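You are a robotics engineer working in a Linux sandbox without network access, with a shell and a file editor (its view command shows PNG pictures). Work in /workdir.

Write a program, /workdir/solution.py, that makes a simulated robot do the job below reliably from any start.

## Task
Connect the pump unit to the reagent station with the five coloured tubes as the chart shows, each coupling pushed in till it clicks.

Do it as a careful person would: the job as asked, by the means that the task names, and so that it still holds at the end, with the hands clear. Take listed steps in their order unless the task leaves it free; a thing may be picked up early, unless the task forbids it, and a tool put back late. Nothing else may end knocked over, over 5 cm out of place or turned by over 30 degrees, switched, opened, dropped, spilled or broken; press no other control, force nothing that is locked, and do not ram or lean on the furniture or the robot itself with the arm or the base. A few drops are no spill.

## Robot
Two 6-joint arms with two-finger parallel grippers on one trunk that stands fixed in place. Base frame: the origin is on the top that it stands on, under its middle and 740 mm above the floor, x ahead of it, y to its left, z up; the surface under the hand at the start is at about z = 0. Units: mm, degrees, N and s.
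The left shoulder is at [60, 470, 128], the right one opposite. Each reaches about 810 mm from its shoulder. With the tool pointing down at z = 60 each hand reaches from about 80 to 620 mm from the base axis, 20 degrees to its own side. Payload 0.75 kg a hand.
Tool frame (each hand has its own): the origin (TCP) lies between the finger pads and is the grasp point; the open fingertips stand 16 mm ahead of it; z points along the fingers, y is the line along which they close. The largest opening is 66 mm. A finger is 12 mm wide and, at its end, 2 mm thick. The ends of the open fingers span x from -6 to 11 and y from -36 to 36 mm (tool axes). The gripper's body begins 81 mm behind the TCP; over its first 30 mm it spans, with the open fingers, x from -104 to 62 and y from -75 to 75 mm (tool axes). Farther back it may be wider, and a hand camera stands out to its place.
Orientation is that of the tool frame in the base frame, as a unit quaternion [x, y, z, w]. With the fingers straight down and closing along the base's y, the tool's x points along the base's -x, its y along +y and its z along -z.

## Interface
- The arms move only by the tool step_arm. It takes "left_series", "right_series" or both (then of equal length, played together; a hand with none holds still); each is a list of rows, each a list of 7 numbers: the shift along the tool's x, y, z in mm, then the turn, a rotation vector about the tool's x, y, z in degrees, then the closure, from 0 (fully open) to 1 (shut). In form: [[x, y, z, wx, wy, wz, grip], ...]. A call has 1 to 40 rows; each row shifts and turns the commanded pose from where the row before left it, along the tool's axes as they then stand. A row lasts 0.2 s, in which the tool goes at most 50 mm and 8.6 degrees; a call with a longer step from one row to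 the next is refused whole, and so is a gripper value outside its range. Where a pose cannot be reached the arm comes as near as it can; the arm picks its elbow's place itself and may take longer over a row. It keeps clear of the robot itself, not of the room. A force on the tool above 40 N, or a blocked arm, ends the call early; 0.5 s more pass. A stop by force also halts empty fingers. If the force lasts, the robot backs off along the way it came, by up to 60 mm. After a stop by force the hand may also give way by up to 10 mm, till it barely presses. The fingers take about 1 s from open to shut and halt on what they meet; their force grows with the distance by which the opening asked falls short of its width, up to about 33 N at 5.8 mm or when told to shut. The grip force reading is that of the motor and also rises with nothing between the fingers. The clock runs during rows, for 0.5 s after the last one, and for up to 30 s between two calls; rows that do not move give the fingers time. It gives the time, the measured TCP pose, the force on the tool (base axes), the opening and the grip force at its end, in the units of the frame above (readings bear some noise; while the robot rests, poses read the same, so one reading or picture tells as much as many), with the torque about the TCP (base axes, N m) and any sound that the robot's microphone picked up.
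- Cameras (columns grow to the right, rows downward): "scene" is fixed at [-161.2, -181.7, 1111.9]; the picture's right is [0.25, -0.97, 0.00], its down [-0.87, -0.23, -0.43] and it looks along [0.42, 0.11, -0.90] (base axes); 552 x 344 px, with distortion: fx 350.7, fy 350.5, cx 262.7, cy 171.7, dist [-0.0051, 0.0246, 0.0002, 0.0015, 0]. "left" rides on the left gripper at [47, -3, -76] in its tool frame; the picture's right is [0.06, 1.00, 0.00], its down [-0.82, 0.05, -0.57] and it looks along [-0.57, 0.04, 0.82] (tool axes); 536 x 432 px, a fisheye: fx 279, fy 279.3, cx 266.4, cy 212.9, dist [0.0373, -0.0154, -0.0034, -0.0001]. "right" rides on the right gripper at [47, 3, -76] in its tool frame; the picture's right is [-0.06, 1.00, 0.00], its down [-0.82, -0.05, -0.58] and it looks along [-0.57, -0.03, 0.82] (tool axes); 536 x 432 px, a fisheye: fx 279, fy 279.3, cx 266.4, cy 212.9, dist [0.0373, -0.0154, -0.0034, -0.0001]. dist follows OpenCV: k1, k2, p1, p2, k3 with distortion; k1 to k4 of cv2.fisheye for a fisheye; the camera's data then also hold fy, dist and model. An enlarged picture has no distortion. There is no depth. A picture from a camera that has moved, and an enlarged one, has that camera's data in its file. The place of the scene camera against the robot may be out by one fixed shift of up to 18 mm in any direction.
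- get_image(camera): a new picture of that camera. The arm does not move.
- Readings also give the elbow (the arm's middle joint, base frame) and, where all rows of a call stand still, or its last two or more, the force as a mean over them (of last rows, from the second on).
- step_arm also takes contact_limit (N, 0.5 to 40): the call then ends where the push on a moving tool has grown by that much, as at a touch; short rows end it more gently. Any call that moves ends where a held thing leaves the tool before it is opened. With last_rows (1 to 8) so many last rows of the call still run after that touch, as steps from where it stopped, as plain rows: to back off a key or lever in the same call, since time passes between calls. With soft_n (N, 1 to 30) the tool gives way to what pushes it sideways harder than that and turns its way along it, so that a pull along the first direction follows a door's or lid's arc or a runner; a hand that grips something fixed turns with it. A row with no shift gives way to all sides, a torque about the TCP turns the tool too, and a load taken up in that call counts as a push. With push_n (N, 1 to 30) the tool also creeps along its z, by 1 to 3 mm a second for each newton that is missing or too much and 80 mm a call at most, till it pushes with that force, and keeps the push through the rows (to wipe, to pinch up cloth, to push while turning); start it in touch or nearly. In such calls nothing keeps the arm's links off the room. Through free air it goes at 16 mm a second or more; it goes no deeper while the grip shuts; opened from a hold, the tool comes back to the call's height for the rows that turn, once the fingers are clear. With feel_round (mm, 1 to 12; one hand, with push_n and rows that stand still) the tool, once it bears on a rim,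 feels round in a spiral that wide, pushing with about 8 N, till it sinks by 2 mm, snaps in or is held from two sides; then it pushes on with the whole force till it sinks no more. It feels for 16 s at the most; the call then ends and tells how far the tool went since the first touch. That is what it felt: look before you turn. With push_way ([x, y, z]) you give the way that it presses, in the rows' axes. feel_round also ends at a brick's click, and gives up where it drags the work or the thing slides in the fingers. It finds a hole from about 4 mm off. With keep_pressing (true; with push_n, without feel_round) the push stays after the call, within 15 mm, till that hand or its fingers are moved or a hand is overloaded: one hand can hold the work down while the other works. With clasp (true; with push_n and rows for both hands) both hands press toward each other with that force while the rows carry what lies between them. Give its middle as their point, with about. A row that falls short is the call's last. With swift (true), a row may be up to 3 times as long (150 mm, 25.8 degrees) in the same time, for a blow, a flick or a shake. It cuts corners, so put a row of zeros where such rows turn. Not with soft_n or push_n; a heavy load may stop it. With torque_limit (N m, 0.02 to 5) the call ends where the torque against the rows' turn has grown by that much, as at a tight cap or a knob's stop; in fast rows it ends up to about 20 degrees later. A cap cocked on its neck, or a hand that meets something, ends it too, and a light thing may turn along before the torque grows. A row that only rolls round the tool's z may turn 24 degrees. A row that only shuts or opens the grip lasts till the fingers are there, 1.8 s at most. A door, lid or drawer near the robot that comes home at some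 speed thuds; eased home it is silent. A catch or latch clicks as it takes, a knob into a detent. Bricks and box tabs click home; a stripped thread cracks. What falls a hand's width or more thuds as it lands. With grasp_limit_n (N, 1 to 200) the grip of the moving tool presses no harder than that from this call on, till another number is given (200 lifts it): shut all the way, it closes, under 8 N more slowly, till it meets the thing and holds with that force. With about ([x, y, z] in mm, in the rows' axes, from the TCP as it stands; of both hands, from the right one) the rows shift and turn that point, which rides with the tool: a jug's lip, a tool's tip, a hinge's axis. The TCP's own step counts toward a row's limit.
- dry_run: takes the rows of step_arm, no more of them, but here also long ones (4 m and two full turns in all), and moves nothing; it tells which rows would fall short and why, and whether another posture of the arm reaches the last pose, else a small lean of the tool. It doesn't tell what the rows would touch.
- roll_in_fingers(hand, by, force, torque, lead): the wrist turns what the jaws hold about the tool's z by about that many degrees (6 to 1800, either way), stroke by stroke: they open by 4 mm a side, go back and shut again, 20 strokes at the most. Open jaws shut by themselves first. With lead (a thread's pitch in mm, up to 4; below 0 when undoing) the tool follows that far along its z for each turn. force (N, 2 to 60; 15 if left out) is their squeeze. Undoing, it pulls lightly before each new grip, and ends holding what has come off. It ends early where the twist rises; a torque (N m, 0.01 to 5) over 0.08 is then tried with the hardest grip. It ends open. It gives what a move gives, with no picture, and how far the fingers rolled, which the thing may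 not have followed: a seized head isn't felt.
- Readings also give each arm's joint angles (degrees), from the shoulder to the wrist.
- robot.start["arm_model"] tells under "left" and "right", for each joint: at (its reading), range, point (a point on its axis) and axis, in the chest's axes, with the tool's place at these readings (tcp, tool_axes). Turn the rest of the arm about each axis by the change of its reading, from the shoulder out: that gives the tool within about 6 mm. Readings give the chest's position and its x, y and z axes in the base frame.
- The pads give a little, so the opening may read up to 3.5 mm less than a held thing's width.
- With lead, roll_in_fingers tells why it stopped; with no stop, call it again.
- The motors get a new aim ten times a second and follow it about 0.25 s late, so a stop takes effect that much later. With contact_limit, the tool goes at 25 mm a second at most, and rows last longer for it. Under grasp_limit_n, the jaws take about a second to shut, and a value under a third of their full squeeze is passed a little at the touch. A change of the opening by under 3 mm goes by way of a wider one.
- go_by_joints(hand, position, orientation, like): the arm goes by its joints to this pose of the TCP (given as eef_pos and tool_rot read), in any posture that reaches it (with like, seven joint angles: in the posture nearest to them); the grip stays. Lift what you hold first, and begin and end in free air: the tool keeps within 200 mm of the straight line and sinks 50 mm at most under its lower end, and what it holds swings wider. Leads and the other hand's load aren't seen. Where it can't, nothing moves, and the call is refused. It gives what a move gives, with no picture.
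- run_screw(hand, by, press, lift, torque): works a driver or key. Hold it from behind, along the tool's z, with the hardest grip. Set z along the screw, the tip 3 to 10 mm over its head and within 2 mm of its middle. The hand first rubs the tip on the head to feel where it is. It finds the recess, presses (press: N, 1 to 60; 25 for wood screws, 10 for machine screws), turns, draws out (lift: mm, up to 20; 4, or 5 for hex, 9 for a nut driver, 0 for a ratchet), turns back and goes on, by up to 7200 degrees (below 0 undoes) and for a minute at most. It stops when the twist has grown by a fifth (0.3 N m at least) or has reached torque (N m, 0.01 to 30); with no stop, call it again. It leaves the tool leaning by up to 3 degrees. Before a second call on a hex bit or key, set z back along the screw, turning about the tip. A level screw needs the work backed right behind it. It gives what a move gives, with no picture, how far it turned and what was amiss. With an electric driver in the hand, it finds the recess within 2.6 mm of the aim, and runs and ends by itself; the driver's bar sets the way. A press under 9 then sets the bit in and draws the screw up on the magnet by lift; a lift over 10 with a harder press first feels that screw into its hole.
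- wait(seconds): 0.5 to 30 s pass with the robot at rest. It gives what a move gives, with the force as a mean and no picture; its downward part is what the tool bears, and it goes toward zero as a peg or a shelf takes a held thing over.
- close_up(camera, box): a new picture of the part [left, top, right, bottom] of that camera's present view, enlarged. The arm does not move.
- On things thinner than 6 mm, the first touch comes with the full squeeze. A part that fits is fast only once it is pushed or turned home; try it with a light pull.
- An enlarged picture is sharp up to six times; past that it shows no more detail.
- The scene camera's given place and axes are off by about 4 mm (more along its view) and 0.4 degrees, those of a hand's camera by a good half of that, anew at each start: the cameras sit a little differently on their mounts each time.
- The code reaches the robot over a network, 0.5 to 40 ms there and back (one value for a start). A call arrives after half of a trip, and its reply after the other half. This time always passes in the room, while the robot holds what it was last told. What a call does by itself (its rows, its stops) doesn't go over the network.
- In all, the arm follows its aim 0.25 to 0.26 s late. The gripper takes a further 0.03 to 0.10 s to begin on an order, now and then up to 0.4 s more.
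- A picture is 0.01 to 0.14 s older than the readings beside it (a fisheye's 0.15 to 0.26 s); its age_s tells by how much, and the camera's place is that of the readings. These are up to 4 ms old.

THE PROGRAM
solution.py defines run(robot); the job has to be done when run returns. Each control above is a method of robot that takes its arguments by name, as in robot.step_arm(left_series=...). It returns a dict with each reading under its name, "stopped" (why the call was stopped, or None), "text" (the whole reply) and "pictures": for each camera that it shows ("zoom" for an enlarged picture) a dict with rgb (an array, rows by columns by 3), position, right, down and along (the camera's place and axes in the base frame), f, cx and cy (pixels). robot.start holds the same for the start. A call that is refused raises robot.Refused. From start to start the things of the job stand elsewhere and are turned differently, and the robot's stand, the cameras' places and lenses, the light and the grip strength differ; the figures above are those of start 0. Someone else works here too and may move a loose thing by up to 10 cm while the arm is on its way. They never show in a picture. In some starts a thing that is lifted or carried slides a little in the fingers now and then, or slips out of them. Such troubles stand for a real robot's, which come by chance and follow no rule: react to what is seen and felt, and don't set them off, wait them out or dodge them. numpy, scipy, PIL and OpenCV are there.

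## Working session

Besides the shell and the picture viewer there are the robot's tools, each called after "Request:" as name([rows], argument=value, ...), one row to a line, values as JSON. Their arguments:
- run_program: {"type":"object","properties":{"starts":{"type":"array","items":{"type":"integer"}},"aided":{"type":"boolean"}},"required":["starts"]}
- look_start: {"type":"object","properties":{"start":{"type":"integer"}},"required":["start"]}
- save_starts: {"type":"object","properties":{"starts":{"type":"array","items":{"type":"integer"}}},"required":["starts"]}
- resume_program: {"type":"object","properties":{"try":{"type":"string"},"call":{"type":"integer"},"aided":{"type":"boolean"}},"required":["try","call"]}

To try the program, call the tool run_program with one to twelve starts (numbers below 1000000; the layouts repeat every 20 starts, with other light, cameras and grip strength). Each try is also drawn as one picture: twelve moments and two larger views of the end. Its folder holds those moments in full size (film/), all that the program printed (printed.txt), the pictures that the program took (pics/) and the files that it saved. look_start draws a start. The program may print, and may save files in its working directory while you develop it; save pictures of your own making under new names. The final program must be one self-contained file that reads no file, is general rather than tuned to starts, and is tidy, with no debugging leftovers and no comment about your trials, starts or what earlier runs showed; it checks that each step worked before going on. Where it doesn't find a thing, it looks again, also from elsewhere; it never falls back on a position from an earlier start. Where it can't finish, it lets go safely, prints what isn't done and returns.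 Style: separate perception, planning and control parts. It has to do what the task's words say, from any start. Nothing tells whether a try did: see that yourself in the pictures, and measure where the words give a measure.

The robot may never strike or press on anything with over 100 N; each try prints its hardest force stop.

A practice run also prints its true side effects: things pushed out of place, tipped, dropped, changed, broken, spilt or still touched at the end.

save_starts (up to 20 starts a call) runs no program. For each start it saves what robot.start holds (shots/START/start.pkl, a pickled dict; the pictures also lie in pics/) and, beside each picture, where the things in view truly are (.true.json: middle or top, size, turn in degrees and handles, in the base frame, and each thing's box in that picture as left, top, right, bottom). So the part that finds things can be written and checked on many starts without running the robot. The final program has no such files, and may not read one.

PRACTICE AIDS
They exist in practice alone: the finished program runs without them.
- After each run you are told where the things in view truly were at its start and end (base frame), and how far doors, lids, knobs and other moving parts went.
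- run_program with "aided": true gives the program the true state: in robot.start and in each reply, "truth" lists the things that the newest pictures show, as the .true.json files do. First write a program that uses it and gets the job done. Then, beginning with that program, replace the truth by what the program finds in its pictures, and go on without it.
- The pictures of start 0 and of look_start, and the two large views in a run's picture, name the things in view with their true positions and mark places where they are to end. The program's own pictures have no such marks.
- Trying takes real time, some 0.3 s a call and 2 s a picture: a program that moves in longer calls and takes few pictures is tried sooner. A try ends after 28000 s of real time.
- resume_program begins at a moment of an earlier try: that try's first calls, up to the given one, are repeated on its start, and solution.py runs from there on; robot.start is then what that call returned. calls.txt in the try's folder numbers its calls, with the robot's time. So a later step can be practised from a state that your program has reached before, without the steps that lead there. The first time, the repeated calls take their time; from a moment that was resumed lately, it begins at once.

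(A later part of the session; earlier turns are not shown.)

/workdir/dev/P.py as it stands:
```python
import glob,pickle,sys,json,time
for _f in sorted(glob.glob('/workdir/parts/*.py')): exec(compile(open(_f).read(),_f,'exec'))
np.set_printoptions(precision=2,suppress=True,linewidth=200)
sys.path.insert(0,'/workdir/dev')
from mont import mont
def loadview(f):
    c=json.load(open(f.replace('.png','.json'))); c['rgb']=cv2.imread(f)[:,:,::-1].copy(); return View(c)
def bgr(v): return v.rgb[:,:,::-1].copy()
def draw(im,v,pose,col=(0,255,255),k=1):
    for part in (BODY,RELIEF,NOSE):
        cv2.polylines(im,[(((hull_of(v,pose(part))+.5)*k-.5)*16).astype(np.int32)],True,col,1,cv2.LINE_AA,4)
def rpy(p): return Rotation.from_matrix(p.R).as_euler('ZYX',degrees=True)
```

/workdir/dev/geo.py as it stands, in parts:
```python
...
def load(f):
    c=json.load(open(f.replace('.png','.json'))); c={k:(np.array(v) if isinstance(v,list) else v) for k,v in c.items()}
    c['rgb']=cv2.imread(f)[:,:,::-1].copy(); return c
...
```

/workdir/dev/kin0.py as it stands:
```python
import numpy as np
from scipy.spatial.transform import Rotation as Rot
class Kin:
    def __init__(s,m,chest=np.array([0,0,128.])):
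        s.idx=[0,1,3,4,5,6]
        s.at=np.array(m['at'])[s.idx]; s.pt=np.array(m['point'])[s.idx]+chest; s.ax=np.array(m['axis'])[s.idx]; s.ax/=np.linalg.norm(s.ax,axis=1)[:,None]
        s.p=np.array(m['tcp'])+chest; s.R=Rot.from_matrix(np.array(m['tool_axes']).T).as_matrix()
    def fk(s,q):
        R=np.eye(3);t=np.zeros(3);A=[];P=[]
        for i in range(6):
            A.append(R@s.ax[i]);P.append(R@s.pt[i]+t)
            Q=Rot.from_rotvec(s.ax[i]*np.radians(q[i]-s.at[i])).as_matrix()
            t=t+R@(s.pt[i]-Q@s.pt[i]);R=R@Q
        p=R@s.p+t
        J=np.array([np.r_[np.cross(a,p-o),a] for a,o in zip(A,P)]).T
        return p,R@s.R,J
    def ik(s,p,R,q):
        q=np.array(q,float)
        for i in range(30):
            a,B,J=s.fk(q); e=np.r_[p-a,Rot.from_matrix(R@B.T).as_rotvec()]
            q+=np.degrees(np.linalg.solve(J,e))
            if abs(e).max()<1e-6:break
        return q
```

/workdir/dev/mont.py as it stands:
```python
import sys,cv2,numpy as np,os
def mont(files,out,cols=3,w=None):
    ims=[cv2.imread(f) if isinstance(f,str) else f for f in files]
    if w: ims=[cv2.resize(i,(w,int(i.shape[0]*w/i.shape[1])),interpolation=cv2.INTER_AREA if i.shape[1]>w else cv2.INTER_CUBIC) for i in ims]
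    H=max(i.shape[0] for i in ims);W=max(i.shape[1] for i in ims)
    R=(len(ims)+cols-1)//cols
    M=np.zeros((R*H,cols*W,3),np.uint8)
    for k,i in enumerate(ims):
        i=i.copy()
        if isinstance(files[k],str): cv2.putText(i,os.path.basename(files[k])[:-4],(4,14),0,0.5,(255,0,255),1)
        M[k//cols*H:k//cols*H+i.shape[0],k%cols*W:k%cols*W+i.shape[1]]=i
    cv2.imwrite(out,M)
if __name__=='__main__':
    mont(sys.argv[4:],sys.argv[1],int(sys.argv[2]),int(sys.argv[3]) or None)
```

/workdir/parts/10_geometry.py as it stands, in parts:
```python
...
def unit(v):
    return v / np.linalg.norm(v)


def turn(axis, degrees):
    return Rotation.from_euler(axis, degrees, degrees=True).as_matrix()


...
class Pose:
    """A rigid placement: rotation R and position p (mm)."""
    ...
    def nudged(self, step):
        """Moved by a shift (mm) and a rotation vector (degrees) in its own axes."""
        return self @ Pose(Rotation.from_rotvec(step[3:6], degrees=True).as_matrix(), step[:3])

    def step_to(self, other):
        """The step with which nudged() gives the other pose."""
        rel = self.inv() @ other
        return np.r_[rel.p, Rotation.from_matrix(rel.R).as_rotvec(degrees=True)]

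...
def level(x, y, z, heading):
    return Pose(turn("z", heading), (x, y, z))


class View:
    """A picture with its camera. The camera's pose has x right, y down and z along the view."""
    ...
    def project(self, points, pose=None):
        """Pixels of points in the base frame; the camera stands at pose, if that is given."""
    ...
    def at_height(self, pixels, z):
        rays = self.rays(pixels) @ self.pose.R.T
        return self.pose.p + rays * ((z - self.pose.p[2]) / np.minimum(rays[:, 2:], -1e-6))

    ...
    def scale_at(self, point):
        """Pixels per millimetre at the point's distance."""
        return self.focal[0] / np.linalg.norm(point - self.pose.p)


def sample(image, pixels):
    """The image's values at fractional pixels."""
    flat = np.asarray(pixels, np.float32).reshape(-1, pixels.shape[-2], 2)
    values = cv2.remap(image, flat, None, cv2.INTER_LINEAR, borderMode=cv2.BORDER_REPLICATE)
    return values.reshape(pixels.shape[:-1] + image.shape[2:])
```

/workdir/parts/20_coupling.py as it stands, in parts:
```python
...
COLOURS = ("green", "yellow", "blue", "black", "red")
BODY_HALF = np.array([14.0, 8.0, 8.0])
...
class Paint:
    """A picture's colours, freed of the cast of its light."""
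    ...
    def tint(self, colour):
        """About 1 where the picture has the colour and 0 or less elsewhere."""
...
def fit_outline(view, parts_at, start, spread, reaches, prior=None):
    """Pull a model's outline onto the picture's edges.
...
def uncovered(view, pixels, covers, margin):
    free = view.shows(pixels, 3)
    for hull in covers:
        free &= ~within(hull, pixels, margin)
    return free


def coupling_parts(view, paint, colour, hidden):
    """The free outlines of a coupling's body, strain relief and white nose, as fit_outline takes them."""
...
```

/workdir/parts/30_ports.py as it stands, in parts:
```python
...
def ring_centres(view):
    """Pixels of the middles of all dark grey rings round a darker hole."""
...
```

View /workdir/v/m.png

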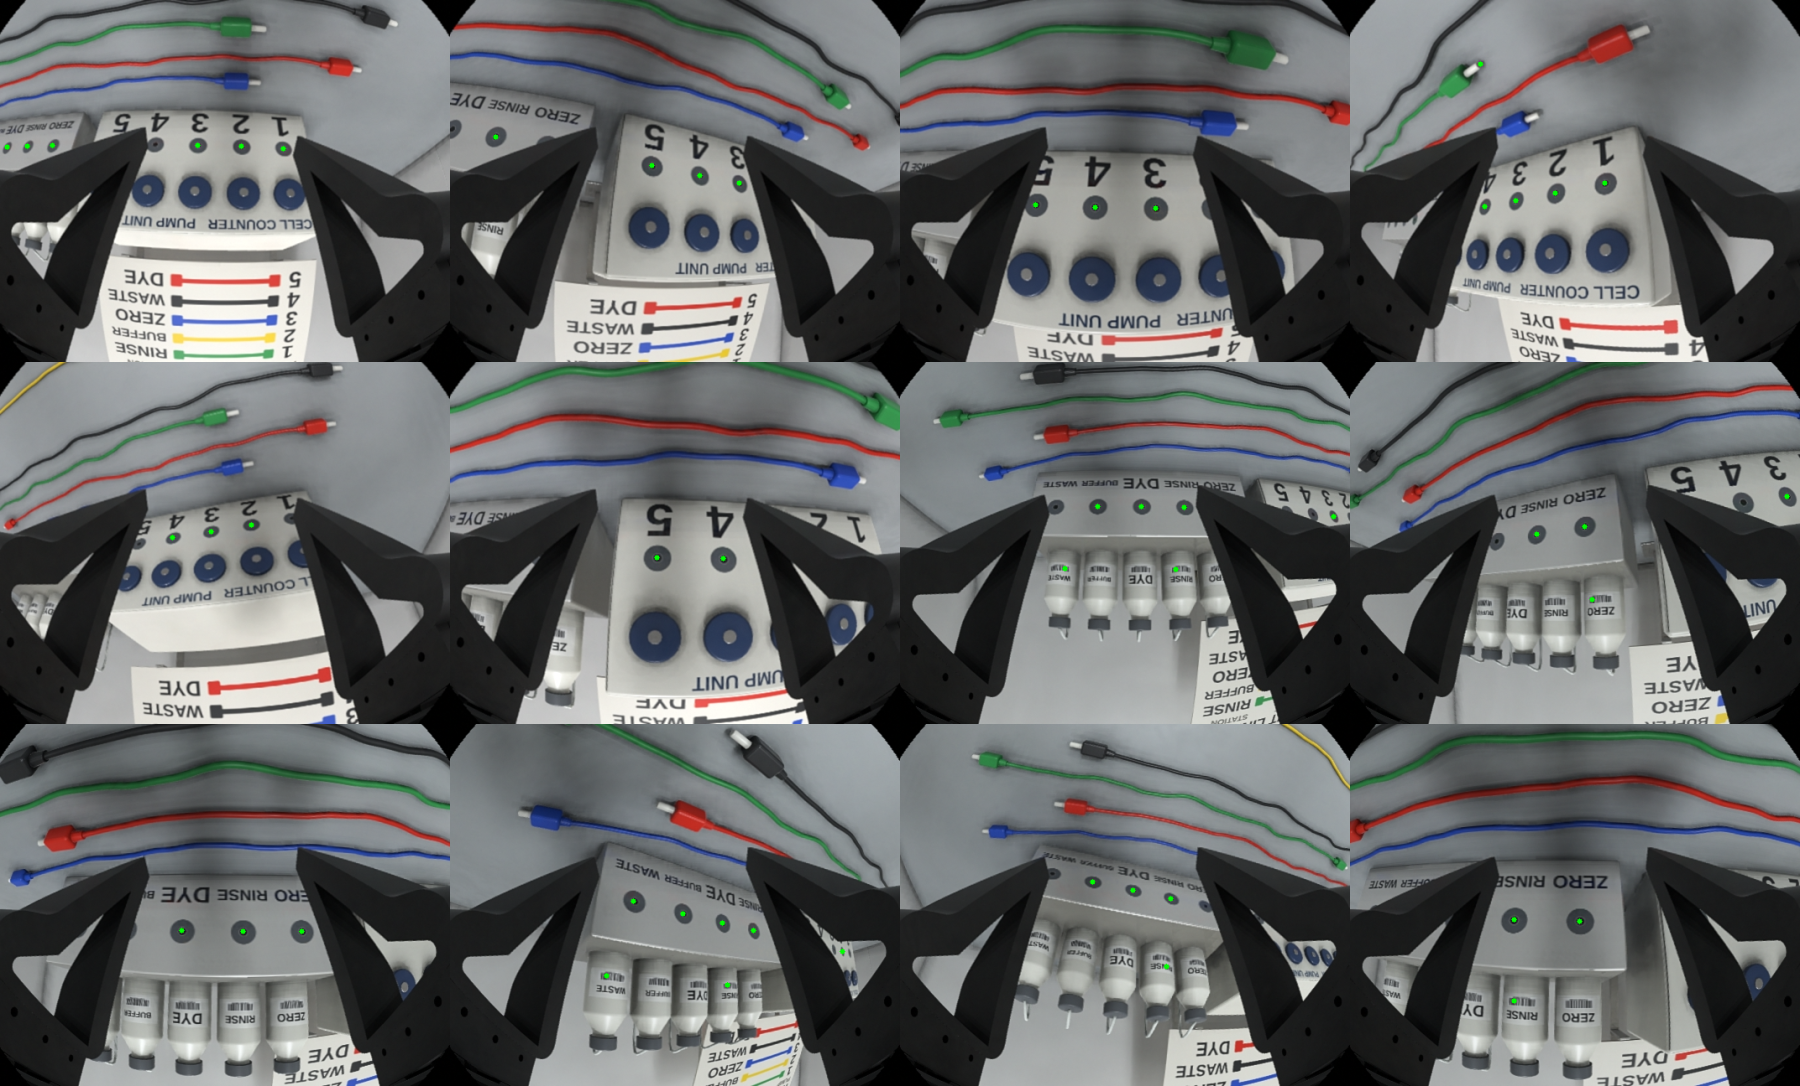

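```bash
cd /workdir; cat >> parts/20_coupling.py <<'EOF'


def likeness(view, parts):
    """How much each part's field falls from well inside its outline to well outside it, on the whole."""
    score = 0.0
    for (field, pixels, normals), gap, share in zip(parts, (2.5, 1.8, 1.6), (1.0, 0.4, 0.5)):
        if len(pixels):
            inner, outer = (sample(field, pixels + side * gap * view * normals) for side in (-1, 1))
            score += share * np.clip(inner - outer, -0.5, 0.8).mean()
    return score


def find_couplings(view, paint, colour, hidden=(), allowed=None, spread=(20, 20, 0.5, 1, 1, 30)):
    """All couplings of a colour that lie on the table, as fits, the best first."""
    depth = cv2.distanceTransform((paint.tint(colour) > 0.5).astype(np.uint8), cv2.DIST_L2, 5)
    peaks = np.argwhere((depth > 1.5) & (depth >= cv2.dilate(depth, np.ones((7, 7), np.uint8))))[:, ::-1]
    if not len(peaks):
        return []
    places = view.at_height(peaks, BODY_HALF[2])
    radii = depth[peaks[:, 1], peaks[:, 0]] * np.linalg.norm(places - view.pose.p, axis=1) / view.focal[0]
    keep = (radii > 4.5) & (radii < 16) & uncovered(view, peaks, hidden, 0)
    if allowed is not None:
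        keep &= allowed(places)
    parts_at = coupling_parts(view, paint, colour, hidden)
    tried, fits = [], []
    for place in places[keep][np.argsort(-radii[keep])]:
        if any(np.linalg.norm(place - other) < 7 for other in tried):
            continue
        tried.append(place)
        guesses = []
        for heading in range(0, 360, 20):
            pose = level(*place, heading)
            parts = [(field, view.project(pose(points)), normals) for field, points, normals in parts_at(pose)]
            guesses.append((likeness(view.scale_at(place), parts), heading))
        for score, heading in sorted(guesses, reverse=True)[:3]:
            if score > 0.3:
                fit = fit_outline(view, parts_at, level(*place, heading), spread, (6, 4, 3, 2, 1.2, 0.8))
                fit.score = fit.support[0] + 0.3 * fit.support[1] + 0.3 * fit.support[2]
                if fit.support[0] > 0.5 and fit.score > 0.8:
                    fits.append(fit)
    distinct = []
    for fit in sorted(fits, key=lambda f: -f.score):
        if all(np.linalg.norm(fit.pose.p - other.pose.p) > 14 for other in distinct):
            distinct.append(fit)
    return distinct
EOF
sed -i 's/def likeness(view, parts)/def likeness(scale, parts)/; s/side \* gap \* view \* normals/side * gap * scale * normals/' parts/20_coupling.py
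cat > dev/cal.py <<'EOF'
import sys; sys.path.insert(0,'/workdir/dev')
from P import *
from kin0 import Kin
out={}
for s in (13,10,8,19):
    L=pickle.load(open(f'runs/006_start{s}/log.pkl','rb')); S=pickle.load(open(f'shots/{s}/start.pkl','rb'))
    T={}
    for e in L:
        if e[0]=='pic':
            t=e[2]['truth']; t=t['things'] if isinstance(t,dict) else t
            for a in t:
                if 'coupling' in a['name']: T[(a['name'].split()[0],int(np.sign(a['centre'][1])))]=np.array(a['centre'])
    obs=[]; last=None; n=0; t0=time.time()
    for e in L:
        if e[0]=='go': last=e[4]; continue
        for name,pic in e[2]['pictures'].items():
            if name=='scene': continue
            v=View(pic); pt=Paint(v.rgb)
            o=dict(cam=e[1],view=v,r=last,rings=ring_centres(v),coup=[],zoom=name=='zoom')
            for c in COLOURS:
                for f in find_couplings(v,pt,c,allowed=lambda p:(abs(p[:,1])<520)&(p[:,0]>-30)&(p[:,0]<520),spread=(20,20,.5,1,1,30) if e[1]=='scene' else (20,20,15,4,4,30)):
                    tr=T[(c,int(np.sign(f.pose.p[1])))]; p=f.pose([2,0,0])
                    if e[1]=='scene': print(s,c,p-tr,rpy(f.pose)[0].round(),np.array(f.support))
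                    if np.linalg.norm(p-tr)<45: o['coup'].append((tr,f))
                    else: n+=1; print('false',e[1],c,p,np.array(f.support),f.count)
            obs.append(o)
    print(s,'false',n,'good',sum(len(o['coup']) for o in obs),time.time()-t0)
    out[s]=(S,[dict(o,view=o['view'].__dict__|{'pose':o['view'].pose.__dict__},coup=[(t,f.pose.__dict__,f.support) for t,f in o['coup']]) for o in obs])
pickle.dump(out,open('dev/cal.pkl','wb'))
EOF
python3 dev/cal.py
```

```text
13 green [ 0.38  7.46 -0.07] -99.0 [1. 1. 1.]
13 yellow [0.27 8.18 0.2 ] -93.0 [0.97 1.   1.  ]
13 black [ 0.2   7.28 -0.09] -93.0 [1. 1. 1.]
13 black [-313.23  215.54   -0.01] 169.0 [0.52 0.63 0.84]
false scene black [ -3.23 -33.46   7.99] [0.52 0.63 0.84] [41, 12, 26]
13 black [-284.08  217.5    -0.01] 22.0 [0.69 0.7  0.  ]
false scene black [ 25.92 -31.5    7.99] [0.69 0.7  0.  ] [27, 14, 0]
13 red [ 0.97  8.13 -0.09] -87.0 [1. 1. 1.]
13 yellow [0.09 8.16 0.1 ] -93.0 [0.98 0.89 1.  ]
13 black [ 0.05  7.   -0.01] -93.0 [1. 1. 1.]
13 black [ 228.36 -296.6     0.  ] 21.0 [0.71 0.62 0.  ]
false scene black [516.36  29.4    8.  ] [0.71 0.62 0.  ] [30, 8, 0]
13 black [-263.95  243.43   -0.02] -97.0 [0.53 0.8  0.19]
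false scene black [46.05 -5.57  7.98] [0.53 0.8  0.19] [32, 12, 5]
13 black [ 204.26 -299.6     0.01] -4.0 [0.58 0.36 0.43]
false scene black [492.26  26.4    8.01] [0.58 0.36 0.43] [36, 5, 10]
13 green [ 1.12  7.26 -0.08] 91.0 [1. 1. 1.]
13 yellow [1.38 7.18 0.04] 87.0 [1.   0.83 0.9 ]
13 blue [ 0.58  6.92 -0.02] 91.0 [1. 1. 1.]
13 black [ 0.8   7.15 -0.16] 93.0 [1. 1. 1.]
13 red [ 1.58  6.33 -0.06] 94.0 [1. 1. 1.]
13 green [ 0.22  7.48 -0.02] -99.0 [1. 1. 1.]
13 yellow [0.09 8.41 0.07] -93.0 [0.96 0.94 1.  ]
13 blue [ 0.14  7.74 -0.01] -84.0 [1. 1. 1.]
13 black [0.06 7.2  0.04] -93.0 [1. 1. 1.]
13 red [ 0.82  8.24 -0.04] -87.0 [1. 1. 1.]
13 green [ 1.16  7.59 -0.05] 91.0 [1. 1. 1.]
13 blue [0.73 7.9  0.01] 91.0 [1. 1. 0.]
13 black [-296.86  212.27   -0.02] -163.0 [0.7  0.63 0.  ]
false scene black [ 13.14 -36.73   7.98] [0.7  0.63 0.  ] [21, 12, 0]
13 black [-262.39  239.35   -0.06] 62.0 [0.54 0.78 0.28]
false scene black [47.61 -9.65  7.94] [0.54 0.78 0.28] [38, 14, 8]
13 green [ 1.08  7.14 -0.03] 91.0 [1.   1.   0.96]
13 yellow [1.34 7.2  0.11] 87.0 [1.   0.75 0.91]
13 blue [ 0.5   6.87 -0.04] 91.0 [1. 1. 1.]
13 black [ 0.73  7.04 -0.18] 93.0 [1.   1.   0.96]
13 red [ 1.52  6.27 -0.05] 94.0 [1. 1. 1.]
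false left black [514.29 153.63  13.66] [0.98 0.   0.  ] [49, 0, 0]
false left black [368.04 206.45  10.87] [0.8  0.   0.42] [66, 0, 15]
false left black [515.64  86.02  14.04] [0.89 0.   0.  ] [42, 0, 0]
false left black [275.8  297.29  41.03] [0.83 0.35 0.61] [39, 6, 11]
false left black [544.07  49.22 -42.89] [0.93 0.6  0.  ] [37, 3, 0]
false left black [550.   122.86 -50.2 ] [0.92 0.5  0.  ] [44, 4, 0]
false left black [544.97 202.03 -47.24] [0.75 0.33 0.  ] [38, 4, 0]
false left black [292.18 307.99 -97.62] [0.88 1.   0.  ] [122, 31, 0]
false right black [ 507.25 -302.31    7.89] [0.83 1.   0.67] [43, 1, 2]
false right black [ 498.8  -231.56   17.48] [1. 1. 0.] [49, 1, 0]
false right black [ 497.09 -168.04   23.21] [1. 0. 0.] [50, 0, 0]
false right black [ 254.74 -219.34   86.56] [0.89 0.   0.21] [49, 0, 7]
false right black [ 542.04 -134.62  -45.06] [0.88 0.22 0.  ] [44, 2, 0]
false right black [ 306.6  -258.79  -48.72] [0.52 0.48 0.53] [58, 12, 18]
false right black [ 312.26 -259.78 -101.25] [0.61 0.53 0.16] [95, 17, 6]
13 false 22 good 95 20.828996181488037
10 green [-3.6  -2.76 -0.01] -102.0 [1. 1. 1.]
10 yellow [-3.26 -5.2   0.12] -81.0 [0.99 0.88 1.  ]
10 blue [-1.71 -2.46  0.  ] -88.0 [1. 1. 1.]
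10 black [-1.78 -3.6  -0.09] -90.0 [1. 1. 1.]
10 red [-2.   -4.71 -0.08] -92.0 [1. 1. 1.]
10 yellow [-2.67  3.52  0.15] 100.0 [0.97 1.   1.  ]
10 black [-348.75 -289.05    0.05] 166.0 [0.72 0.6  0.46]
false scene black [10.25 42.95  8.05] [0.72 0.6  0.46] [56, 12, 16]
10 black [-335.26 -295.18    0.02] 147.0 [0.65 0.41 0.26]
false scene black [23.74 36.82  8.02] [0.65 0.41 0.26] [50, 7, 8]
10 black [-362.8  -287.1     0.02] -4.0 [0.64 0.17 0.44]
false scene black [-3.8  44.9   8.02] [0.64 0.17 0.44] [55, 4, 15]
10 green [ 0.08  6.35 -0.05] 84.0 [1. 1. 1.]
10 yellow [-2.81  3.77  0.27] 101.0 [0.97 0.95 1.  ]
10 black [ 0.66  5.18 -0.27] 91.0 [0.96 1.   1.  ]
10 red [ 1.2   4.07 -1.05] 81.0 [1. 1. 1.]
10 green [-3.82 -2.67 -0.06] -102.0 [1. 1. 1.]
10 yellow [-3.45 -4.96  0.11] -82.0 [0.99 0.67 1.  ]
10 blue [-1.97 -2.4  -0.  ] -88.0 [1. 1. 1.]
10 black [-2.04 -3.58 -0.08] -90.0 [0.99 1.   1.  ]
10 red [-2.26 -4.6  -0.07] -92.0 [1. 1. 1.]
10 green [-3.52 -2.76  0.01] -102.0 [1. 1. 1.]
10 blue [-1.65 -2.51  0.  ] -88.0 [1. 1. 1.]
10 black [-1.68 -3.61 -0.06] -90.0 [1. 1. 1.]
10 red [ 1.07  4.2  -1.03] 81.0 [1. 1. 1.]
10 green [0.14 6.51 0.05] 84.0 [1. 1. 0.]
10 black [ 0.7   5.18 -0.25] 91.0 [0.96 1.   1.  ]
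10 red [ 1.24  4.09 -1.05] 81.0 [1. 1. 1.]
false left black [453.46 164.05   9.71] [1. 1. 0.] [46, 1, 0]
false left black [469.51 301.37  -4.65] [0.96 0.67 0.  ] [46, 2, 0]
false left black [467.48  94.23   4.18] [0.96 0.5  0.  ] [48, 2, 0]
false left black [ 489.35 -116.83   -1.83] [0.8 1.  0. ] [32, 1, 0]
false left black [453.52 227.93   7.34] [1. 0. 0.] [46, 0, 0]
false left black [408.74   5.21  10.8 ] [0.51 0.75 0.5 ] [30, 6, 7]
false left black [359.06 365.98 -24.86] [1. 1. 0.] [47, 4, 0]
false left black [469.36 220.04   8.11] [1. 1. 0.] [51, 1, 0]
false left black [442.74  70.77  26.56] [0.92 0.   0.  ] [57, 0, 0]
false left black [444.6  199.43  20.49] [0.81 0.   0.  ] [38, 0, 0]
false left yellow [234.23 -89.61   9.39] [0.86 0.   1.  ] [19, 0, 3]
false left black [445.51 258.43  39.61] [0.91 1.   0.  ] [61, 1, 0]
false left black [539.62 147.74  -5.74] [0.74 1.   0.  ] [31, 1, 0]
false left yellow [ 228.12 -192.63  -11.4 ] [0.76 1.   0.62] [34, 5, 5]
false left black [486.54  55.52 -40.31] [0.82 1.   0.  ] [33, 3, 0]
false left black [489.13 -24.41 -37.08] [0.71 0.75 0.43] [30, 3, 3]
false left black [488.48 130.49 -45.99] [0.84 0.33 0.  ] [36, 2, 0]
false left black [420.35  90.62  20.56] [0.52 0.8  0.57] [27, 4, 8]
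false left black [464.61  -1.59 -15.23] [0.54 0.33 0.56] [21, 1, 5]
false left black [420.19 118.19  42.94] [0.97 0.   0.  ] [68, 0, 0]
false left black [415.75  60.71  46.83] [0.95 0.   0.  ] [70, 0, 0]
false right black [515.99 228.74   4.68] [1. 0. 0.] [36, 0, 0]
false right black [507.51 295.76   3.04] [1. 0. 0.] [30, 0, 0]
false right black [476.33 -94.65  26.15] [1. 1. 0.] [50, 2, 0]
false right black [489.97  -3.51  14.78] [0.98 0.   0.  ] [42, 0, 0]
false right blue [518.13 433.17   7.27] [0.86 1.   0.  ] [24, 2, 0]
false right black [508.56  10.16 -27.51] [0.89 1.   0.  ] [32, 2, 0]
false right black [522.76 -56.88 -33.6 ] [0.95 0.67 0.  ] [41, 4, 0]
false right black [ 527.17 -133.38  -32.46] [0.96 0.25 0.  ] [44, 2, 0]
false right black [ 522.34 -210.8   -23.56] [0.8  0.25 0.  ] [35, 2, 0]
false right yellow [ 316.55 -428.63   -1.2 ] [0.91 0.   1.  ] [41, 0, 2]
10 false 34 good 89 21.131713151931763
8 green [ 4.39 -0.06 -0.12] -90.0 [1. 1. 1.]
8 yellow [3.36 0.32 0.38] -100.0 [0.99 0.88 1.  ]
8 black [ 4.15  0.64 -0.28] -89.0 [1. 1. 1.]
8 yellow [ 3.25  3.04 -0.08] -102.0 [0.55 0.85 0.  ]
8 green [ 3.98  1.92 -0.1 ] 89.0 [1. 1. 1.]
8 yellow [2.91 2.32 0.24] 80.0 [1.   0.78 1.  ]
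8 black [ 3.52  2.06 -0.31] 90.0 [1. 1. 1.]
8 blue [ 4.28  0.67 -0.43] -88.0 [1. 1. 1.]
8 red [ 4.21  0.94 -0.35] -91.0 [1. 1. 1.]
8 blue [ 3.42  1.93 -0.16] 90.0 [1. 1. 1.]
8 red [ 2.77  2.14 -0.25] 87.0 [1. 1. 1.]
false left blue [233.34 194.34  22.84] [1. 1. 1.] [59, 9, 20]
false left blue [466.86   8.22  10.89] [0.65 0.33 0.56] [26, 2, 5]
false left blue [452.47 -39.31  25.  ] [0.61 0.   1.  ] [23, 0, 3]
false left blue [440.42  70.34  17.02] [0.61 0.   0.67] [27, 0, 6]
false left black [427.45 177.77 -33.35] [0.83 0.5  0.55] [38, 3, 6]
false left black [454.74 -34.6   -3.04] [0.58 1.   0.4 ] [21, 1, 2]
false left black [198.02 176.29  10.08] [0.73 0.3  0.56] [24, 3, 5]
false left red [323.5  137.49  21.18] [0.98 1.   1.  ] [48, 8, 16]
false left red [334.5  111.57  -2.77] [0.72 0.25 0.08] [36, 2, 1]
false left blue [414.56  36.25  38.27] [0.72 0.43 0.12] [36, 3, 2]
false left black [512.12 222.65 -28.23] [0.72 0.5  0.5 ] [33, 2, 6]
false left red [352.37 128.35 -13.17] [0.52 0.67 0.29] [33, 8, 5]
false left black [462.55 227.86   9.61] [0.78 1.   0.  ] [35, 8, 0]
false left black [478.84 217.34   1.69] [0.78 0.75 0.17] [32, 3, 1]
false left black [478.42 188.11 -21.31] [0.63 1.   0.33] [24, 2, 2]
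false left black [470.67 200.85 -10.88] [0.78 0.38 0.4 ] [31, 3, 6]
false left black [448.62 208.09  -1.99] [0.57 0.73 0.44] [24, 8, 8]
false left black [512.33 213.98  -3.62] [0.69 0.44 0.25] [27, 4, 4]
false left black [485.26 197.   -15.14] [0.62 0.44 0.31] [24, 4, 5]
false left black [499.36 204.63  -9.39] [0.64 0.5  0.17] [25, 2, 1]
false left yellow [152.24 292.47 -20.16] [0.79 1.   0.53] [38, 10, 10]
false left yellow [  71.42 -130.36   18.22] [0.83 1.   0.  ] [10, 1, 0]
false left yellow [ 72.37 -90.65  -5.54] [0.64 1.   0.  ] [21, 2, 0]
false left blue [434.18  27.82  -3.94] [0.79 1.   0.5 ] [26, 2, 4]
false left blue [255.39 185.37   3.55] [0.71 0.56 0.38] [35, 5, 5]
false left blue [259.88 -98.85   0.11] [0.58 1.   0.33] [19, 2, 2]
false left black [504.55 214.85  -4.92] [0.74 1.   0.36] [28, 5, 4]
false left black [468.1  209.59 -15.32] [0.71 1.   0.42] [27, 6, 5]
false left black [519.09 206.47 -16.47] [0.62 1.   0.42] [25, 8, 5]
false left black [451.07 208.06 -15.84] [0.68 0.78 0.43] [30, 7, 6]
false left black [487.42 204.05 -19.35] [0.58 1.   0.46] [22, 6, 6]
false left black [410.52 200.82 -12.4 ] [0.61 0.7  0.61] [25, 7, 11]
false left black [538.33 210.83 -15.18] [0.56 1.   0.38] [23, 9, 5]
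false left black [508.44 225.4   11.74] [0.7  0.29 0.43] [28, 2, 6]
false left blue [545.51  53.76 -17.56] [0.72 1.   0.78] [29, 1, 7]
false left blue [537.61  58.65  -8.53] [0.78 0.67 0.  ] [35, 2, 0]
false left black [461.27 252.21  51.93] [0.66 0.5  0.33] [46, 4, 4]
false left black [428.52 231.6  -40.59] [0.77 0.   0.44] [49, 0, 8]
false left black [407.8  234.83 -21.99] [0.77 0.   0.38] [48, 0, 8]
false left black [460.54 233.85 -35.36] [0.75 0.   0.43] [46, 0, 6]
false left black [487.4  237.7  -17.21] [0.73 0.   0.36] [38, 0, 5]
false right black [444.53 124.49  -4.35] [1. 1. 0.] [43, 1, 0]
false right black [ 424.62 -227.69   28.24] [1.  0.5 0. ] [48, 1, 0]
false right black [437.46 189.54  -5.88] [1. 0. 0.] [34, 0, 0]
false right black [ 230.9  -385.25   13.02] [1. 1. 0.] [51, 1, 0]
false right black [ 440.15 -221.22   35.36] [0.98 1.   0.  ] [49, 1, 0]
false right black [405.29 125.01  30.75] [0.94 0.33 0.  ] [62, 1, 0]
false right black [404.77  -6.07  38.02] [0.76 0.   0.5 ] [47, 0, 8]
false right blue [230.96 186.12  -1.52] [0.95 0.   0.  ] [35, 0, 0]
false right black [ 408.17 -182.3    31.73] [0.95 1.   0.  ] [57, 1, 0]
false right black [ 393.17 -256.15   42.42] [0.9  0.33 0.  ] [63, 1, 0]
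false right black [445.47   1.11   6.  ] [0.81 0.   0.  ] [34, 0, 0]
false right blue [485.09 259.97   4.2 ] [0.86 1.   0.75] [25, 1, 3]
false right blue [472.3  237.74  14.63] [0.66 1.   0.4 ] [21, 1, 2]
false right black [ 451.84 -133.06  -45.77] [0.86 0.3  0.  ] [42, 3, 0]
false right black [ 450.69 -215.5   -38.9 ] [0.72 0.33 0.  ] [34, 4, 0]
false right black [ 207.65 -409.88  -44.21] [0.76 0.62 0.92] [63, 5, 12]
false right black [ 237.13 -306.63  -45.98] [0.53 0.6  0.45] [58, 9, 5]
false right black [ 244.56 -326.45  -62.96] [0.72 0.48 0.54] [114, 12, 25]
false right black [ 241.01 -341.53  -49.43] [0.57 0.58 0.8 ] [80, 14, 51]
false right black [ 462.13 -379.09   19.03] [0.73 1.   0.  ] [43, 2, 0]
false right black [ 474.4  -387.97   13.94] [0.73 1.   0.  ] [40, 2, 0]
false right black [ 224.24 -354.01 -128.34] [0.8  0.   0.31] [121, 0, 20]
8 false 63 good 61 22.509677171707153
19 green [-1.91 13.38 -0.01] -90.0 [1. 1. 1.]
19 yellow [-2.22 12.57 -0.01] -85.0 [1.   0.71 0.96]
19 black [-1.27 14.39 -0.16] -87.0 [1.   1.   0.96]
19 red [-1.01 14.48 -0.08] -92.0 [1. 1. 1.]
19 green [-1.64 13.37 -0.01] -90.0 [1. 1. 1.]
19 green [-3.34 16.02  0.01] 90.0 [1. 1. 0.]
19 yellow [-1.96 12.4   0.04] -86.0 [0.97 0.92 1.  ]
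19 blue [-1.01 14.59  0.  ] 88.0 [1. 1. 1.]
19 black [-1.88 14.49 -0.06] 94.0 [1. 1. 1.]
19 black [-166.33 -152.96    0.  ] -74.0 [0.51 0.44 0.67]
false scene black [37.67 32.04  8.  ] [0.51 0.44 0.67] [35, 8, 18]
19 red [-1.49 15.36 -0.04] 88.0 [1. 1. 1.]
19 green [-3.43 15.74 -0.04] 90.0 [1. 1. 1.]
19 yellow [-3.73 15.61 -0.01] 95.0 [1.   0.78 1.  ]
19 black [-1.81 14.44 -0.07] 94.0 [1. 1. 1.]
19 black [-155.66 -151.6    -0.02] 98.0 [0.65 0.67 0.18]
false scene black [48.34 33.4   7.98] [0.65 0.67 0.18] [40, 12, 5]
19 black [-167.61 -149.41   -0.  ] -71.0 [0.54 0.39 0.67]
false scene black [36.39 35.59  8.  ] [0.54 0.39 0.67] [38, 7, 18]
19 red [-1.38 15.33 -0.04] 89.0 [1. 1. 1.]
19 blue [-1.25 14.32  0.02] -92.0 [1. 1. 1.]
19 black [-1.43 14.54 -0.08] -86.0 [1. 1. 1.]
19 red [-1.2  14.59 -0.1 ] -92.0 [1. 1. 1.]
19 blue [-1.36 14.83  0.01] 88.0 [1. 1. 1.]
19 red [-1.91 15.72 -0.06] 89.0 [1. 1. 1.]
19 blue [-1.09 14.72  0.01] 88.0 [1. 1. 1.]
19 black [-2.03 14.45 -0.03] 94.0 [1. 1. 1.]
19 red [-1.6  15.52 -0.07] 88.0 [1. 1. 1.]
false left blue [427.28  24.95  21.57] [0.54 1.   1.  ] [21, 1, 6]
false left blue [457.69 -12.44   0.47] [0.59 0.5  1.  ] [22, 1, 6]
false left blue [435.85  92.59  14.37] [0.72 1.   0.  ] [31, 2, 0]
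false left blue [447.45 154.77   9.89] [0.6 0.4 1. ] [27, 2, 9]
false left blue [462.05 -36.39   2.48] [0.81 0.2  0.38] [30, 1, 3]
false left blue [446.43   5.07   3.66] [0.69 0.5  0.29] [24, 1, 2]
false left blue [437.24 165.83  11.08] [0.66 0.14 0.7 ] [31, 1, 7]
false left blue [454.12  51.52   8.96] [0.72 0.38 0.23] [31, 3, 3]
false left blue [451.58  73.54   5.38] [0.7  0.   0.57] [26, 0, 4]
false left blue [451.86 129.72   9.5 ] [0.68 0.3  0.31] [32, 3, 5]
false left blue [468.08 113.62  -8.49] [0.67 0.12 0.45] [29, 1, 5]
false left blue [439.32  95.72  16.99] [0.66 1.   0.29] [29, 3, 2]
false left blue [465.9  -17.12   0.33] [0.88 0.5  0.  ] [23, 1, 0]
false left blue [457.33  72.9    6.85] [0.62 0.33 1.  ] [26, 1, 7]
false left blue [454.07 155.24   8.77] [0.59 0.25 1.  ] [27, 1, 9]
false left blue [462.49  47.35   5.58] [0.67 0.22 0.54] [29, 2, 7]
false left blue [440.57 170.29  15.13] [0.6  0.75 0.12] [29, 3, 1]
false left blue [450.31 138.63  18.01] [0.7  0.27 0.18] [35, 3, 3]
false left blue [441.9   69.49  23.02] [0.53 0.   1.  ] [21, 0, 8]
false left black [416.34 274.99 -22.26] [0.51 0.89 0.35] [24, 8, 6]
false left black [439.64 268.67 -28.94] [0.53 0.5  0.6 ] [26, 3, 6]
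false left blue [ 473.26 -162.63    2.18] [0.58 1.   0.25] [14, 1, 1]
false left black [ 466.76 -313.66   10.26] [0.81 0.   0.  ] [13, 0, 0]
false left blue [391.03 166.34   4.55] [0.61 0.83 0.73] [28, 5, 8]
false left blue [400.49  64.78  -7.2 ] [0.76 0.5  0.3 ] [31, 3, 3]
false left blue [392.09  32.53   8.71] [0.69 0.5  0.2 ] [25, 2, 2]
false left blue [378.82 178.99  45.76] [0.82 0.11 0.13] [41, 1, 2]
false left blue [387.04 162.14  23.27] [0.79 0.12 0.07] [37, 1, 1]
false left black [454.13 278.44 -13.33] [0.9  0.5  0.44] [37, 4, 7]
false left black [434.82 280.28  -5.7 ] [0.86 0.44 0.47] [36, 4, 8]
false left black [427.01 269.48 -32.81] [0.84 0.56 0.4 ] [36, 5, 6]
false left black [473.98 279.02 -19.57] [0.74 1.   0.08] [28, 6, 1]
false left black [482.73 283.37  -2.19] [0.8  0.25 0.44] [33, 2, 7]
false left black [464.23 272.77 -32.66] [0.65 0.88 0.29] [28, 7, 4]
false left black [436.   272.93 -21.49] [0.68 0.62 0.38] [28, 5, 6]
false left black [500.68 275.79 -27.82] [0.55 1.   0.31] [23, 9, 4]
false left blue [448.73   4.1  -29.99] [0.64 1.   0.12] [32, 7, 2]
false left blue [418.72  54.28  45.5 ] [0.57 0.43 0.58] [41, 3, 7]
false right black [ 468.65 -122.65   33.02] [0.75 0.29 0.  ] [36, 2, 0]
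false right black [ 286.53    0.82 -102.14] [0.77 1.   0.24] [56, 19, 8]
false right black [ 282.46 -131.34  -89.58] [0.6  0.88 0.31] [58, 21, 12]
false right black [ 301.79 -375.65  -78.88] [0.76 0.95 1.  ] [65, 21, 34]
false right black [ 418.26 -162.99   40.81] [1.   0.67 0.  ] [60, 2, 0]
false right black [436.   -73.02  27.63] [0.94 0.5  0.  ] [47, 1, 0]
false right black [ 482.01 -217.06   17.06] [0.6 1.  0. ] [32, 1, 0]
false right black [489.57 -47.83 -31.14] [0.95 1.   0.  ] [41, 6, 0]
false right black [ 492.89 -291.25  -22.04] [0.96 0.43 0.45] [45, 3, 5]
false right black [ 493.53 -130.2   -31.73] [0.93 0.5  0.  ] [39, 4, 0]
false right black [ 491.9  -207.25  -25.23] [0.8  0.27 0.  ] [40, 3, 0]
false right black [417.02 -29.14  15.8 ] [0.6 0.8 0. ] [30, 4, 0]
false right black [460.72   5.5   22.79] [0.58 0.22 0.54] [28, 2, 7]
false right black [ 303.54 -182.49  -79.04] [0.75 0.   0.43] [60, 0, 13]
false right black [ 334.79 -334.46  -14.75] [0.77 0.5  0.34] [85, 10, 16]
false right black [ 268.65 -426.38  -49.46] [0.63 0.33 0.71] [60, 3, 10]
false right black [ 268.16 -427.03  -50.43] [0.5  0.67 0.33] [62, 12, 8]
19 false 58 good 68 21.674789428710938
```

```bash
cd /workdir; cat > dev/cal2.py <<'EOF'
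import sys; sys.path.insert(0,'/workdir/dev')
from P import *
from kin0 import Kin
D=pickle.load(open('dev/cal.pkl','rb'))
def mk(d):
    v=View.__new__(View); v.__dict__=dict(d); v.pose=Pose(**d['pose']); return v
def grav(K,q):
    # torque of unit masses at elbow, wrist and hand
    p,R,J=K.fk(q); t=np.zeros(6)
    def at(pt,n,m):
        for i in range(n): t[i]+=m*(J[2,i]+np.cross(J[3:,i],pt-p)[2])/1000*-9.81
    at(p+R@[-10,0,-105],6,.75); at(p+R@[0,0,-200],4,.5)
    qq=np.array(q,float); R_=np.eye(3);tt=np.zeros(3)
    for i in range(2):
        Q=Rot.from_rotvec(K.ax[i]*np.radians(q[i]-K.at[i])).as_matrix(); tt=tt+R_@(K.pt[i]-Q@K.pt[i]);R_=R_@Q
    at(R_@K.pt[2]+tt,2,1.2)
    return t
from scipy.spatial.transform import Rotation as Rot
for s,(S,obs) in D.items():
  for h in ('left','right'):
    if h=='left' and s in (8,19): continue
    K=Kin(S['arm_model'][h]); O=[]
    for o in obs:
        if o['cam']!=h: continue
        v=mk(o['view']); r=o['r']; tcp=Pose(Rot.from_quat(r[h+'_tool_rot']).as_matrix(),r[h+'_eef_pos'])
        q=K.ik(tcp.p,tcp.R,np.array(r[h+'_joint angles'])[K.idx])
        C=[(t,(v.pose.inv()@Pose(**f))) for t,f,su in o['coup'] if su[0]>.93 and su[2]>.7 and su[1]>.6]
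        O.append((v,q,tcp.inv()@v.pose,C,grav(K,q)))
    for mode in ('none','off','off+sag','off+sag+mount'):
        def cam(x,o):
            dq=x[:6]*(mode!='none')+x[6:12]*o[4]*('sag' in mode)
            p,R,_=K.fk(o[1]+dq); return Pose(R,p).nudged(x[12:18]*('mount' in mode))@o[2]
        def res(x):
            out=[]
            for o in O:
                c=cam(x,o)
                for t,f in o[3]:
                    l=c.inv()(t); m=f([2,0,0]); d=unit(m); e=l-m
                    out+=list((e-d*(e@d)*.85))
            return np.r_[out,x[:6]/8,x[6:12]/2,x[12:15]/3,x[15:]/.5]
        r=least_squares(res,np.zeros(18),loss='soft_l1')
        f=r.fun[:-18]
        print(s,h,mode,len(f)//3,'rms %.2f'%np.sqrt(np.mean(f**2)),r.x[:6].round(1),r.x[6:12].round(2) if 'sag' in mode else '',r.x[12:].round(1) if 'mount' in mode else '')
EOF
python3 dev/cal2.py
```

```text
13 left none 29 rms 4.27 [0. 0. 0. 0. 0. 0.]  
13 left off 29 rms 0.94 [ 0.5  0.7 -0.8 -1.7  0.8  0.1]  
13 left off+sag 29 rms 0.84 [ 0.6  0.9  0.5 -1.9  1.2  0.3] [ 0.   -0.02 -0.45  0.99  1.06  0.01] 
13 left off+sag+mount 29 rms 0.67 [ 0.8  1.  -0.5 -1.8  0.5  0.8] [-0.   -0.07 -0.05 -0.31  0.54  0.  ] [ 0.1  1.1 -0.7 -0.4 -0.2 -0. ]
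13 right none 23 rms 9.13 [0. 0. 0. 0. 0. 0.]  
13 right off 23 rms 1.25 [ 1.2  0.2 -0.  -2.9 -0.2 -1.1]  
13 right off+sag 23 rms 1.20 [ 1.1  0.8 -0.4 -2.8 -0.1 -1.1] [ 0.   -0.07  0.06 -0.33 -0.34 -0.01] 
13 right off+sag+mount 23 rms 1.10 [ 0.9  0.9  0.8 -2.7 -0.1 -1.3] [ 0.   -0.05 -0.3  -0.43 -0.45 -0.01] [-0.3  2.  -1.5  0.2  0.3 -0. ]
10 left none 24 rms 9.97 [0. 0. 0. 0. 0. 0.]  
10 left off 24 rms 1.50 [ 1.3  1.1 -0.9 -3.6  0.9  0.6]  
10 left off+sag 24 rms 1.12 [ 1.5  0.9 -0.3 -3.7  1.2  0.6] [ 0.   -0.06 -0.22  0.97  1.65  0.  ] 
10 left off+sag+mount 24 rms 0.99 [ 1.2  1.3 -0.4 -3.6  0.8  0.4] [-0.   -0.09 -0.14 -0.31 -0.46  0.01] [ 3.4 -0.8 -2.6 -0.2 -0.1 -0. ]
10 right none 27 rms 9.32 [0. 0. 0. 0. 0. 0.]  
10 right off 27 rms 1.25 [-0.5 -0.2  0.2  2.8 -0.2  1.7]  
10 right off+sag 27 rms 0.86 [-0.4 -1.3  1.6  2.6 -0.1  1.5] [ 0.    0.09 -0.38  1.69  2.09  0.  ] 
10 right off+sag+mount 27 rms 0.84 [-0.4 -1.   1.3  2.5 -0.4  1.6] [-0.    0.04 -0.27  0.83  0.97 -0.  ] [ 1.4 -0.7 -0.6  0.1  0.1  0. ]
8 right none 19 rms 8.42 [0. 0. 0. 0. 0. 0.]  
8 right off 19 rms 1.58 [ 0.7  0.   0.5 -0.4 -2.1  3.4]  
8 right off+sag 19 rms 1.06 [ 1.2  1.8  4.8 -0.5 -1.1  3.8] [ 0.   -0.21 -1.57 -0.03  2.27  0.  ] 
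8 right off+sag+mount 19 rms 0.86 [ 1.3  1.9  1.8 -0.4 -1.8  3.9] [ 0.   -0.36 -0.6  -0.75  0.35  0.  ] [-0.5 -2.4  0.2  0.4  0.1  0. ]
19 right none 18 rms 14.84 [0. 0. 0. 0. 0. 0.]  
19 right off 18 rms 1.64 [-2.4 -0.8  0.2  5.5  0.4 -1.9]  
19 right off+sag 18 rms 1.19 [-2.1 -1.1  1.1  5.2  0.3 -1.4] [ 0.    0.07 -0.18 -0.27 -1.17  0.01] 
19 right off+sag+mount 18 rms 1.12 [-1.9 -0.7  0.4  5.3  0.4 -1.3] [-0.    0.05 -0.03  0.34  0.07  0.  ] [-3.4 -0.9 -0.7 -0.2 -0.1 -0. ]
```

```bash
cd /workdir; cat > parts/15_kinematics.py <<'EOF'
class Chain:
    """One arm's kinematics, from the robot's own model of it."""

    JOINTS = [0, 1, 3, 4, 5, 6]

    def __init__(self, model, chest):
        self.at = np.array(model["at"])[self.JOINTS]
        self.limits = np.array(model["range"])[self.JOINTS]
        self.points = np.array(model["point"])[self.JOINTS] + chest
        self.axes = np.array([unit(np.array(model["axis"][k])) for k in self.JOINTS])
        self.skew = np.array([np.cross(np.eye(3), a) for a in self.axes])
        self.tool = Pose(Rotation.from_matrix(np.array(model["tool_axes"]).T).as_matrix(), model["tcp"] + chest)

    def links(self, q):
        """The tool's pose, and each joint's point and axis."""
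        R, p, points, axes = np.eye(3), np.zeros(3), [], []
        for point, axis, K, a in zip(self.points, self.axes, self.skew, np.radians(q - self.at)):
            points.append(R @ point + p)
            axes.append(R @ axis)
            R = R @ (np.eye(3) + np.sin(a) * K + (1 - np.cos(a)) * K @ K)
            p = points[-1] - R @ point
        return Pose(R, p) @ self.tool, np.array(points), np.array(axes)

    def forward(self, q):
        return self.links(q)[0]

    def inverse(self, pose, near):
        """The joint angles for a pose that follow on from the near ones, or None if it is out of reach."""
        q = np.array(near, float)
        for _ in range(40):
            now, points, axes = self.links(q)
            error = np.r_[pose.p - now.p, 200 * cv2.Rodrigues(pose.R @ now.R.T)[0].ravel()]
            if np.abs(error).max() < 0.01:
                return q
            slopes = np.c_[np.cross(axes, now.p - points), 200 * axes].T
            step = np.degrees(np.linalg.solve(slopes.T @ slopes + np.eye(6), slopes.T @ error))
            q += step * min(1.0, 20 / np.abs(step).max())
        return None


def hand_pose(position, heading, pitch, roll=0.0):
    """The tool pointing down, leaned toward the heading by pitch and then about the heading by roll."""
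    return Pose(turn("z", heading) @ turn("x", roll) @ turn("y", -pitch) @ np.diag([-1.0, 1.0, -1.0]), position)


def between(a, b, share):
    return a.nudged(a.step_to(b) * share)
EOF
cat > parts/60_arm.py <<'EOF'
# ---------------------------------------------------------------- control

FULL_OPENING = 66.0
DEAD_BAND = np.array([0.3, 0.6, 0.55, 0.2, 0.2, 0.45])


class Blocked(Exception):
    """A move could not be made, or was stopped on its way."""


class Arm:
    """One arm. Poses are true ones: the joints' offsets, once known, are taken out of readings and commands."""

    def __init__(self, robot, name):
        self.robot, self.name = robot, name
        self.side = 1 if name == "left" else -1
        self.chain = Chain(robot.start["arm_model"][name], np.array(robot.start["chest position"]))
        self.offsets = np.zeros(6)
        self.mount = np.zeros(6)
        self.closure = 0.0
        self.take(robot.start)
        self.command = self.read
        picture = View(robot.start["pictures"][name])
        self.lens = picture
        self.nominal_camera = self.read.inv() @ picture.pose

    def take(self, reply):
        self.read = Pose(Rotation.from_quat(reply[self.name + "_tool_rot"]).as_matrix(), reply[self.name + "_eef_pos"])
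        angles = np.array(reply[self.name + "_joint angles"])[Chain.JOINTS]
        exact = self.chain.inverse(self.read, angles)
        self.q = angles if exact is None else exact
        self.opening = reply[self.name + "_width"]
        self.force = np.array(reply[self.name + "_wrist_force"])

    @property
    def pose(self):
        return self.chain.forward(self.q + self.offsets)

    def joints_for(self, pose, near=None):
        """The joint readings at which the tool truly has the pose, or None."""
        q = self.chain.inverse(pose, (self.q if near is None else near) + self.offsets)
        return None if q is None else q - self.offsets

    def send(self, rows, **options):
        reply = self.robot.step_arm(**{self.name + "_series": [[*map(float, row), self.closure] for row in rows]}, **options)
        self.take(reply)
        for row in rows:
            self.command = self.command.nudged(row)
        if reply["stopped"] or "push_n" in options:
            self.command = self.read
        return reply

    def rows_through(self, commands, speed):
        rows, last = [], self.command
        for command in commands:
            step = last.step_to(command)
            count = int(max(1, np.ceil(np.linalg.norm(step[:3]) / (0.2 * speed)), np.ceil(np.linalg.norm(step[3:]) / 8)))
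            stops = [between(last, command, k / count) for k in range(count + 1)]
            rows += [a.step_to(b) for a, b in zip(stops, stops[1:])]
            last = command
        return rows

    def eased(self, q, before, command):
        """The joint command that brings each joint from before to q in spite of its friction."""
        change = q - before
        resting = q + np.clip(command - before, -0.7 * DEAD_BAND, 0.7 * DEAD_BAND)
        return np.where(np.abs(change) > 0.08, q + np.sign(change) * DEAD_BAND, resting)

    def move(self, *poses, speed=200.0, opening=None, **options):
        """Take the tool through the poses along straight lines."""
        if opening is not None:
            self.closure = 1 - opening / FULL_OPENING
        last, q, commands = self.pose, self.q, []
        command = self.chain.inverse(self.command, q)
        command = q if command is None else command
        for pose in poses:
            step = last.step_to(pose)
            count = int(max(1, np.ceil(np.linalg.norm(step[:3]) / (0.18 * speed)), np.ceil(np.linalg.norm(step[3:]) / 7)))
            for k in range(1, count + 1):
                before, q = q, self.joints_for(between(last, pose, k / count), q)
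                if q is None:
                    raise Blocked(f"the {self.name} arm does not reach {pose.p.round()}")
                command = self.eased(q, before, command)
                commands.append(self.chain.forward(command))
            last = pose
        rows = self.rows_through(commands, 245.0) + [np.zeros(6)]
        for k in range(0, len(rows), 40):
            reply = self.send(rows[k:k + 40], **options)
            if reply["stopped"]:
                raise Blocked(reply["stopped"])
        return reply

    def settle(self, pose, within=0.8, tries=3):
        """Work the tool closer to the pose than one move gets it."""
        for _ in range(tries):
            if np.linalg.norm(self.pose.p - pose.p) < within:
                break
            self.move(pose, speed=50.0)

    def grip(self, opening):
        self.closure = 1 - opening / FULL_OPENING
        return self.send([np.zeros(6)] * 3)

    def camera_in_tool(self):
        return self.nominal_camera.nudged(self.mount)

    def look(self, at=None, half_width=100):
        """A picture from the hand's camera; enlarged round a point, if one is given."""
        if at is None:
            view = View(self.robot.get_image(camera=self.name)["pictures"][self.name])
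        else:
            middle = self.lens.project(at, self.pose @ self.camera_in_tool())
            middle = np.clip(middle, half_width, self.lens.size - 1 - half_width).round()
            box = [int(v) for v in np.r_[middle - half_width, middle + half_width]]
            view = View(self.robot.close_up(camera=self.name, box=box)["pictures"]["zoom"])
        view.q = self.q
        view.in_lens = (self.read @ self.nominal_camera).inv() @ view.pose
        view.pose = self.pose @ self.camera_in_tool() @ view.in_lens
        return view
EOF
python3 - <<'EOF'
import sys; sys.path.insert(0,'/workdir/dev')
from P import *
# triangulate finger corners from pictures at different openings (left hand, start 8)
L=pickle.load(open('runs/005_start8/log.pkl','rb'))
last=None;ims=[];V=[]
for e in L:
    if e[0]=='go': last=e[4]
    elif e[1]=='left' and 'left' in e[2]['pictures']:
        v=View(e[2]['pictures']['left']); tcp=Pose(Rotation.from_quat(last['left_tool_rot']).as_matrix(),last['left_eef_pos']); v.pose=tcp.inv()@v.pose; V.append((v,last['left_width']))
S=pickle.load(open('shots/8/start.pkl','rb')); v=View(S['pictures']['left']); v.pose=Pose(Rotation.from_quat(S['left_tool_rot']).as_matrix(),S['left_eef_pos']).inv()@v.pose; V.append((v,S['left_width']))
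for v,w in V:
    im=cv2.resize(np.clip((bgr(v)/255.)**.5*300,0,255).astype(np.uint8),None,fx=2,fy=2,interpolation=cv2.INTER_CUBIC)[200:,:640]; ims.append(im); print(w,v.pose.p)
pickle.dump([(v.__dict__|{'pose':v.pose.__dict__},w) for v,w in V],open('dev/fing.pkl','wb'))
mont(ims,'v/m.png',3)
EOF
```

```text
36.1 [ 46.84  -3.07 -76.24]
0.0 [ 46.57  -2.97 -76.18]
66.2 [ 47.15  -2.8  -76.49]
```

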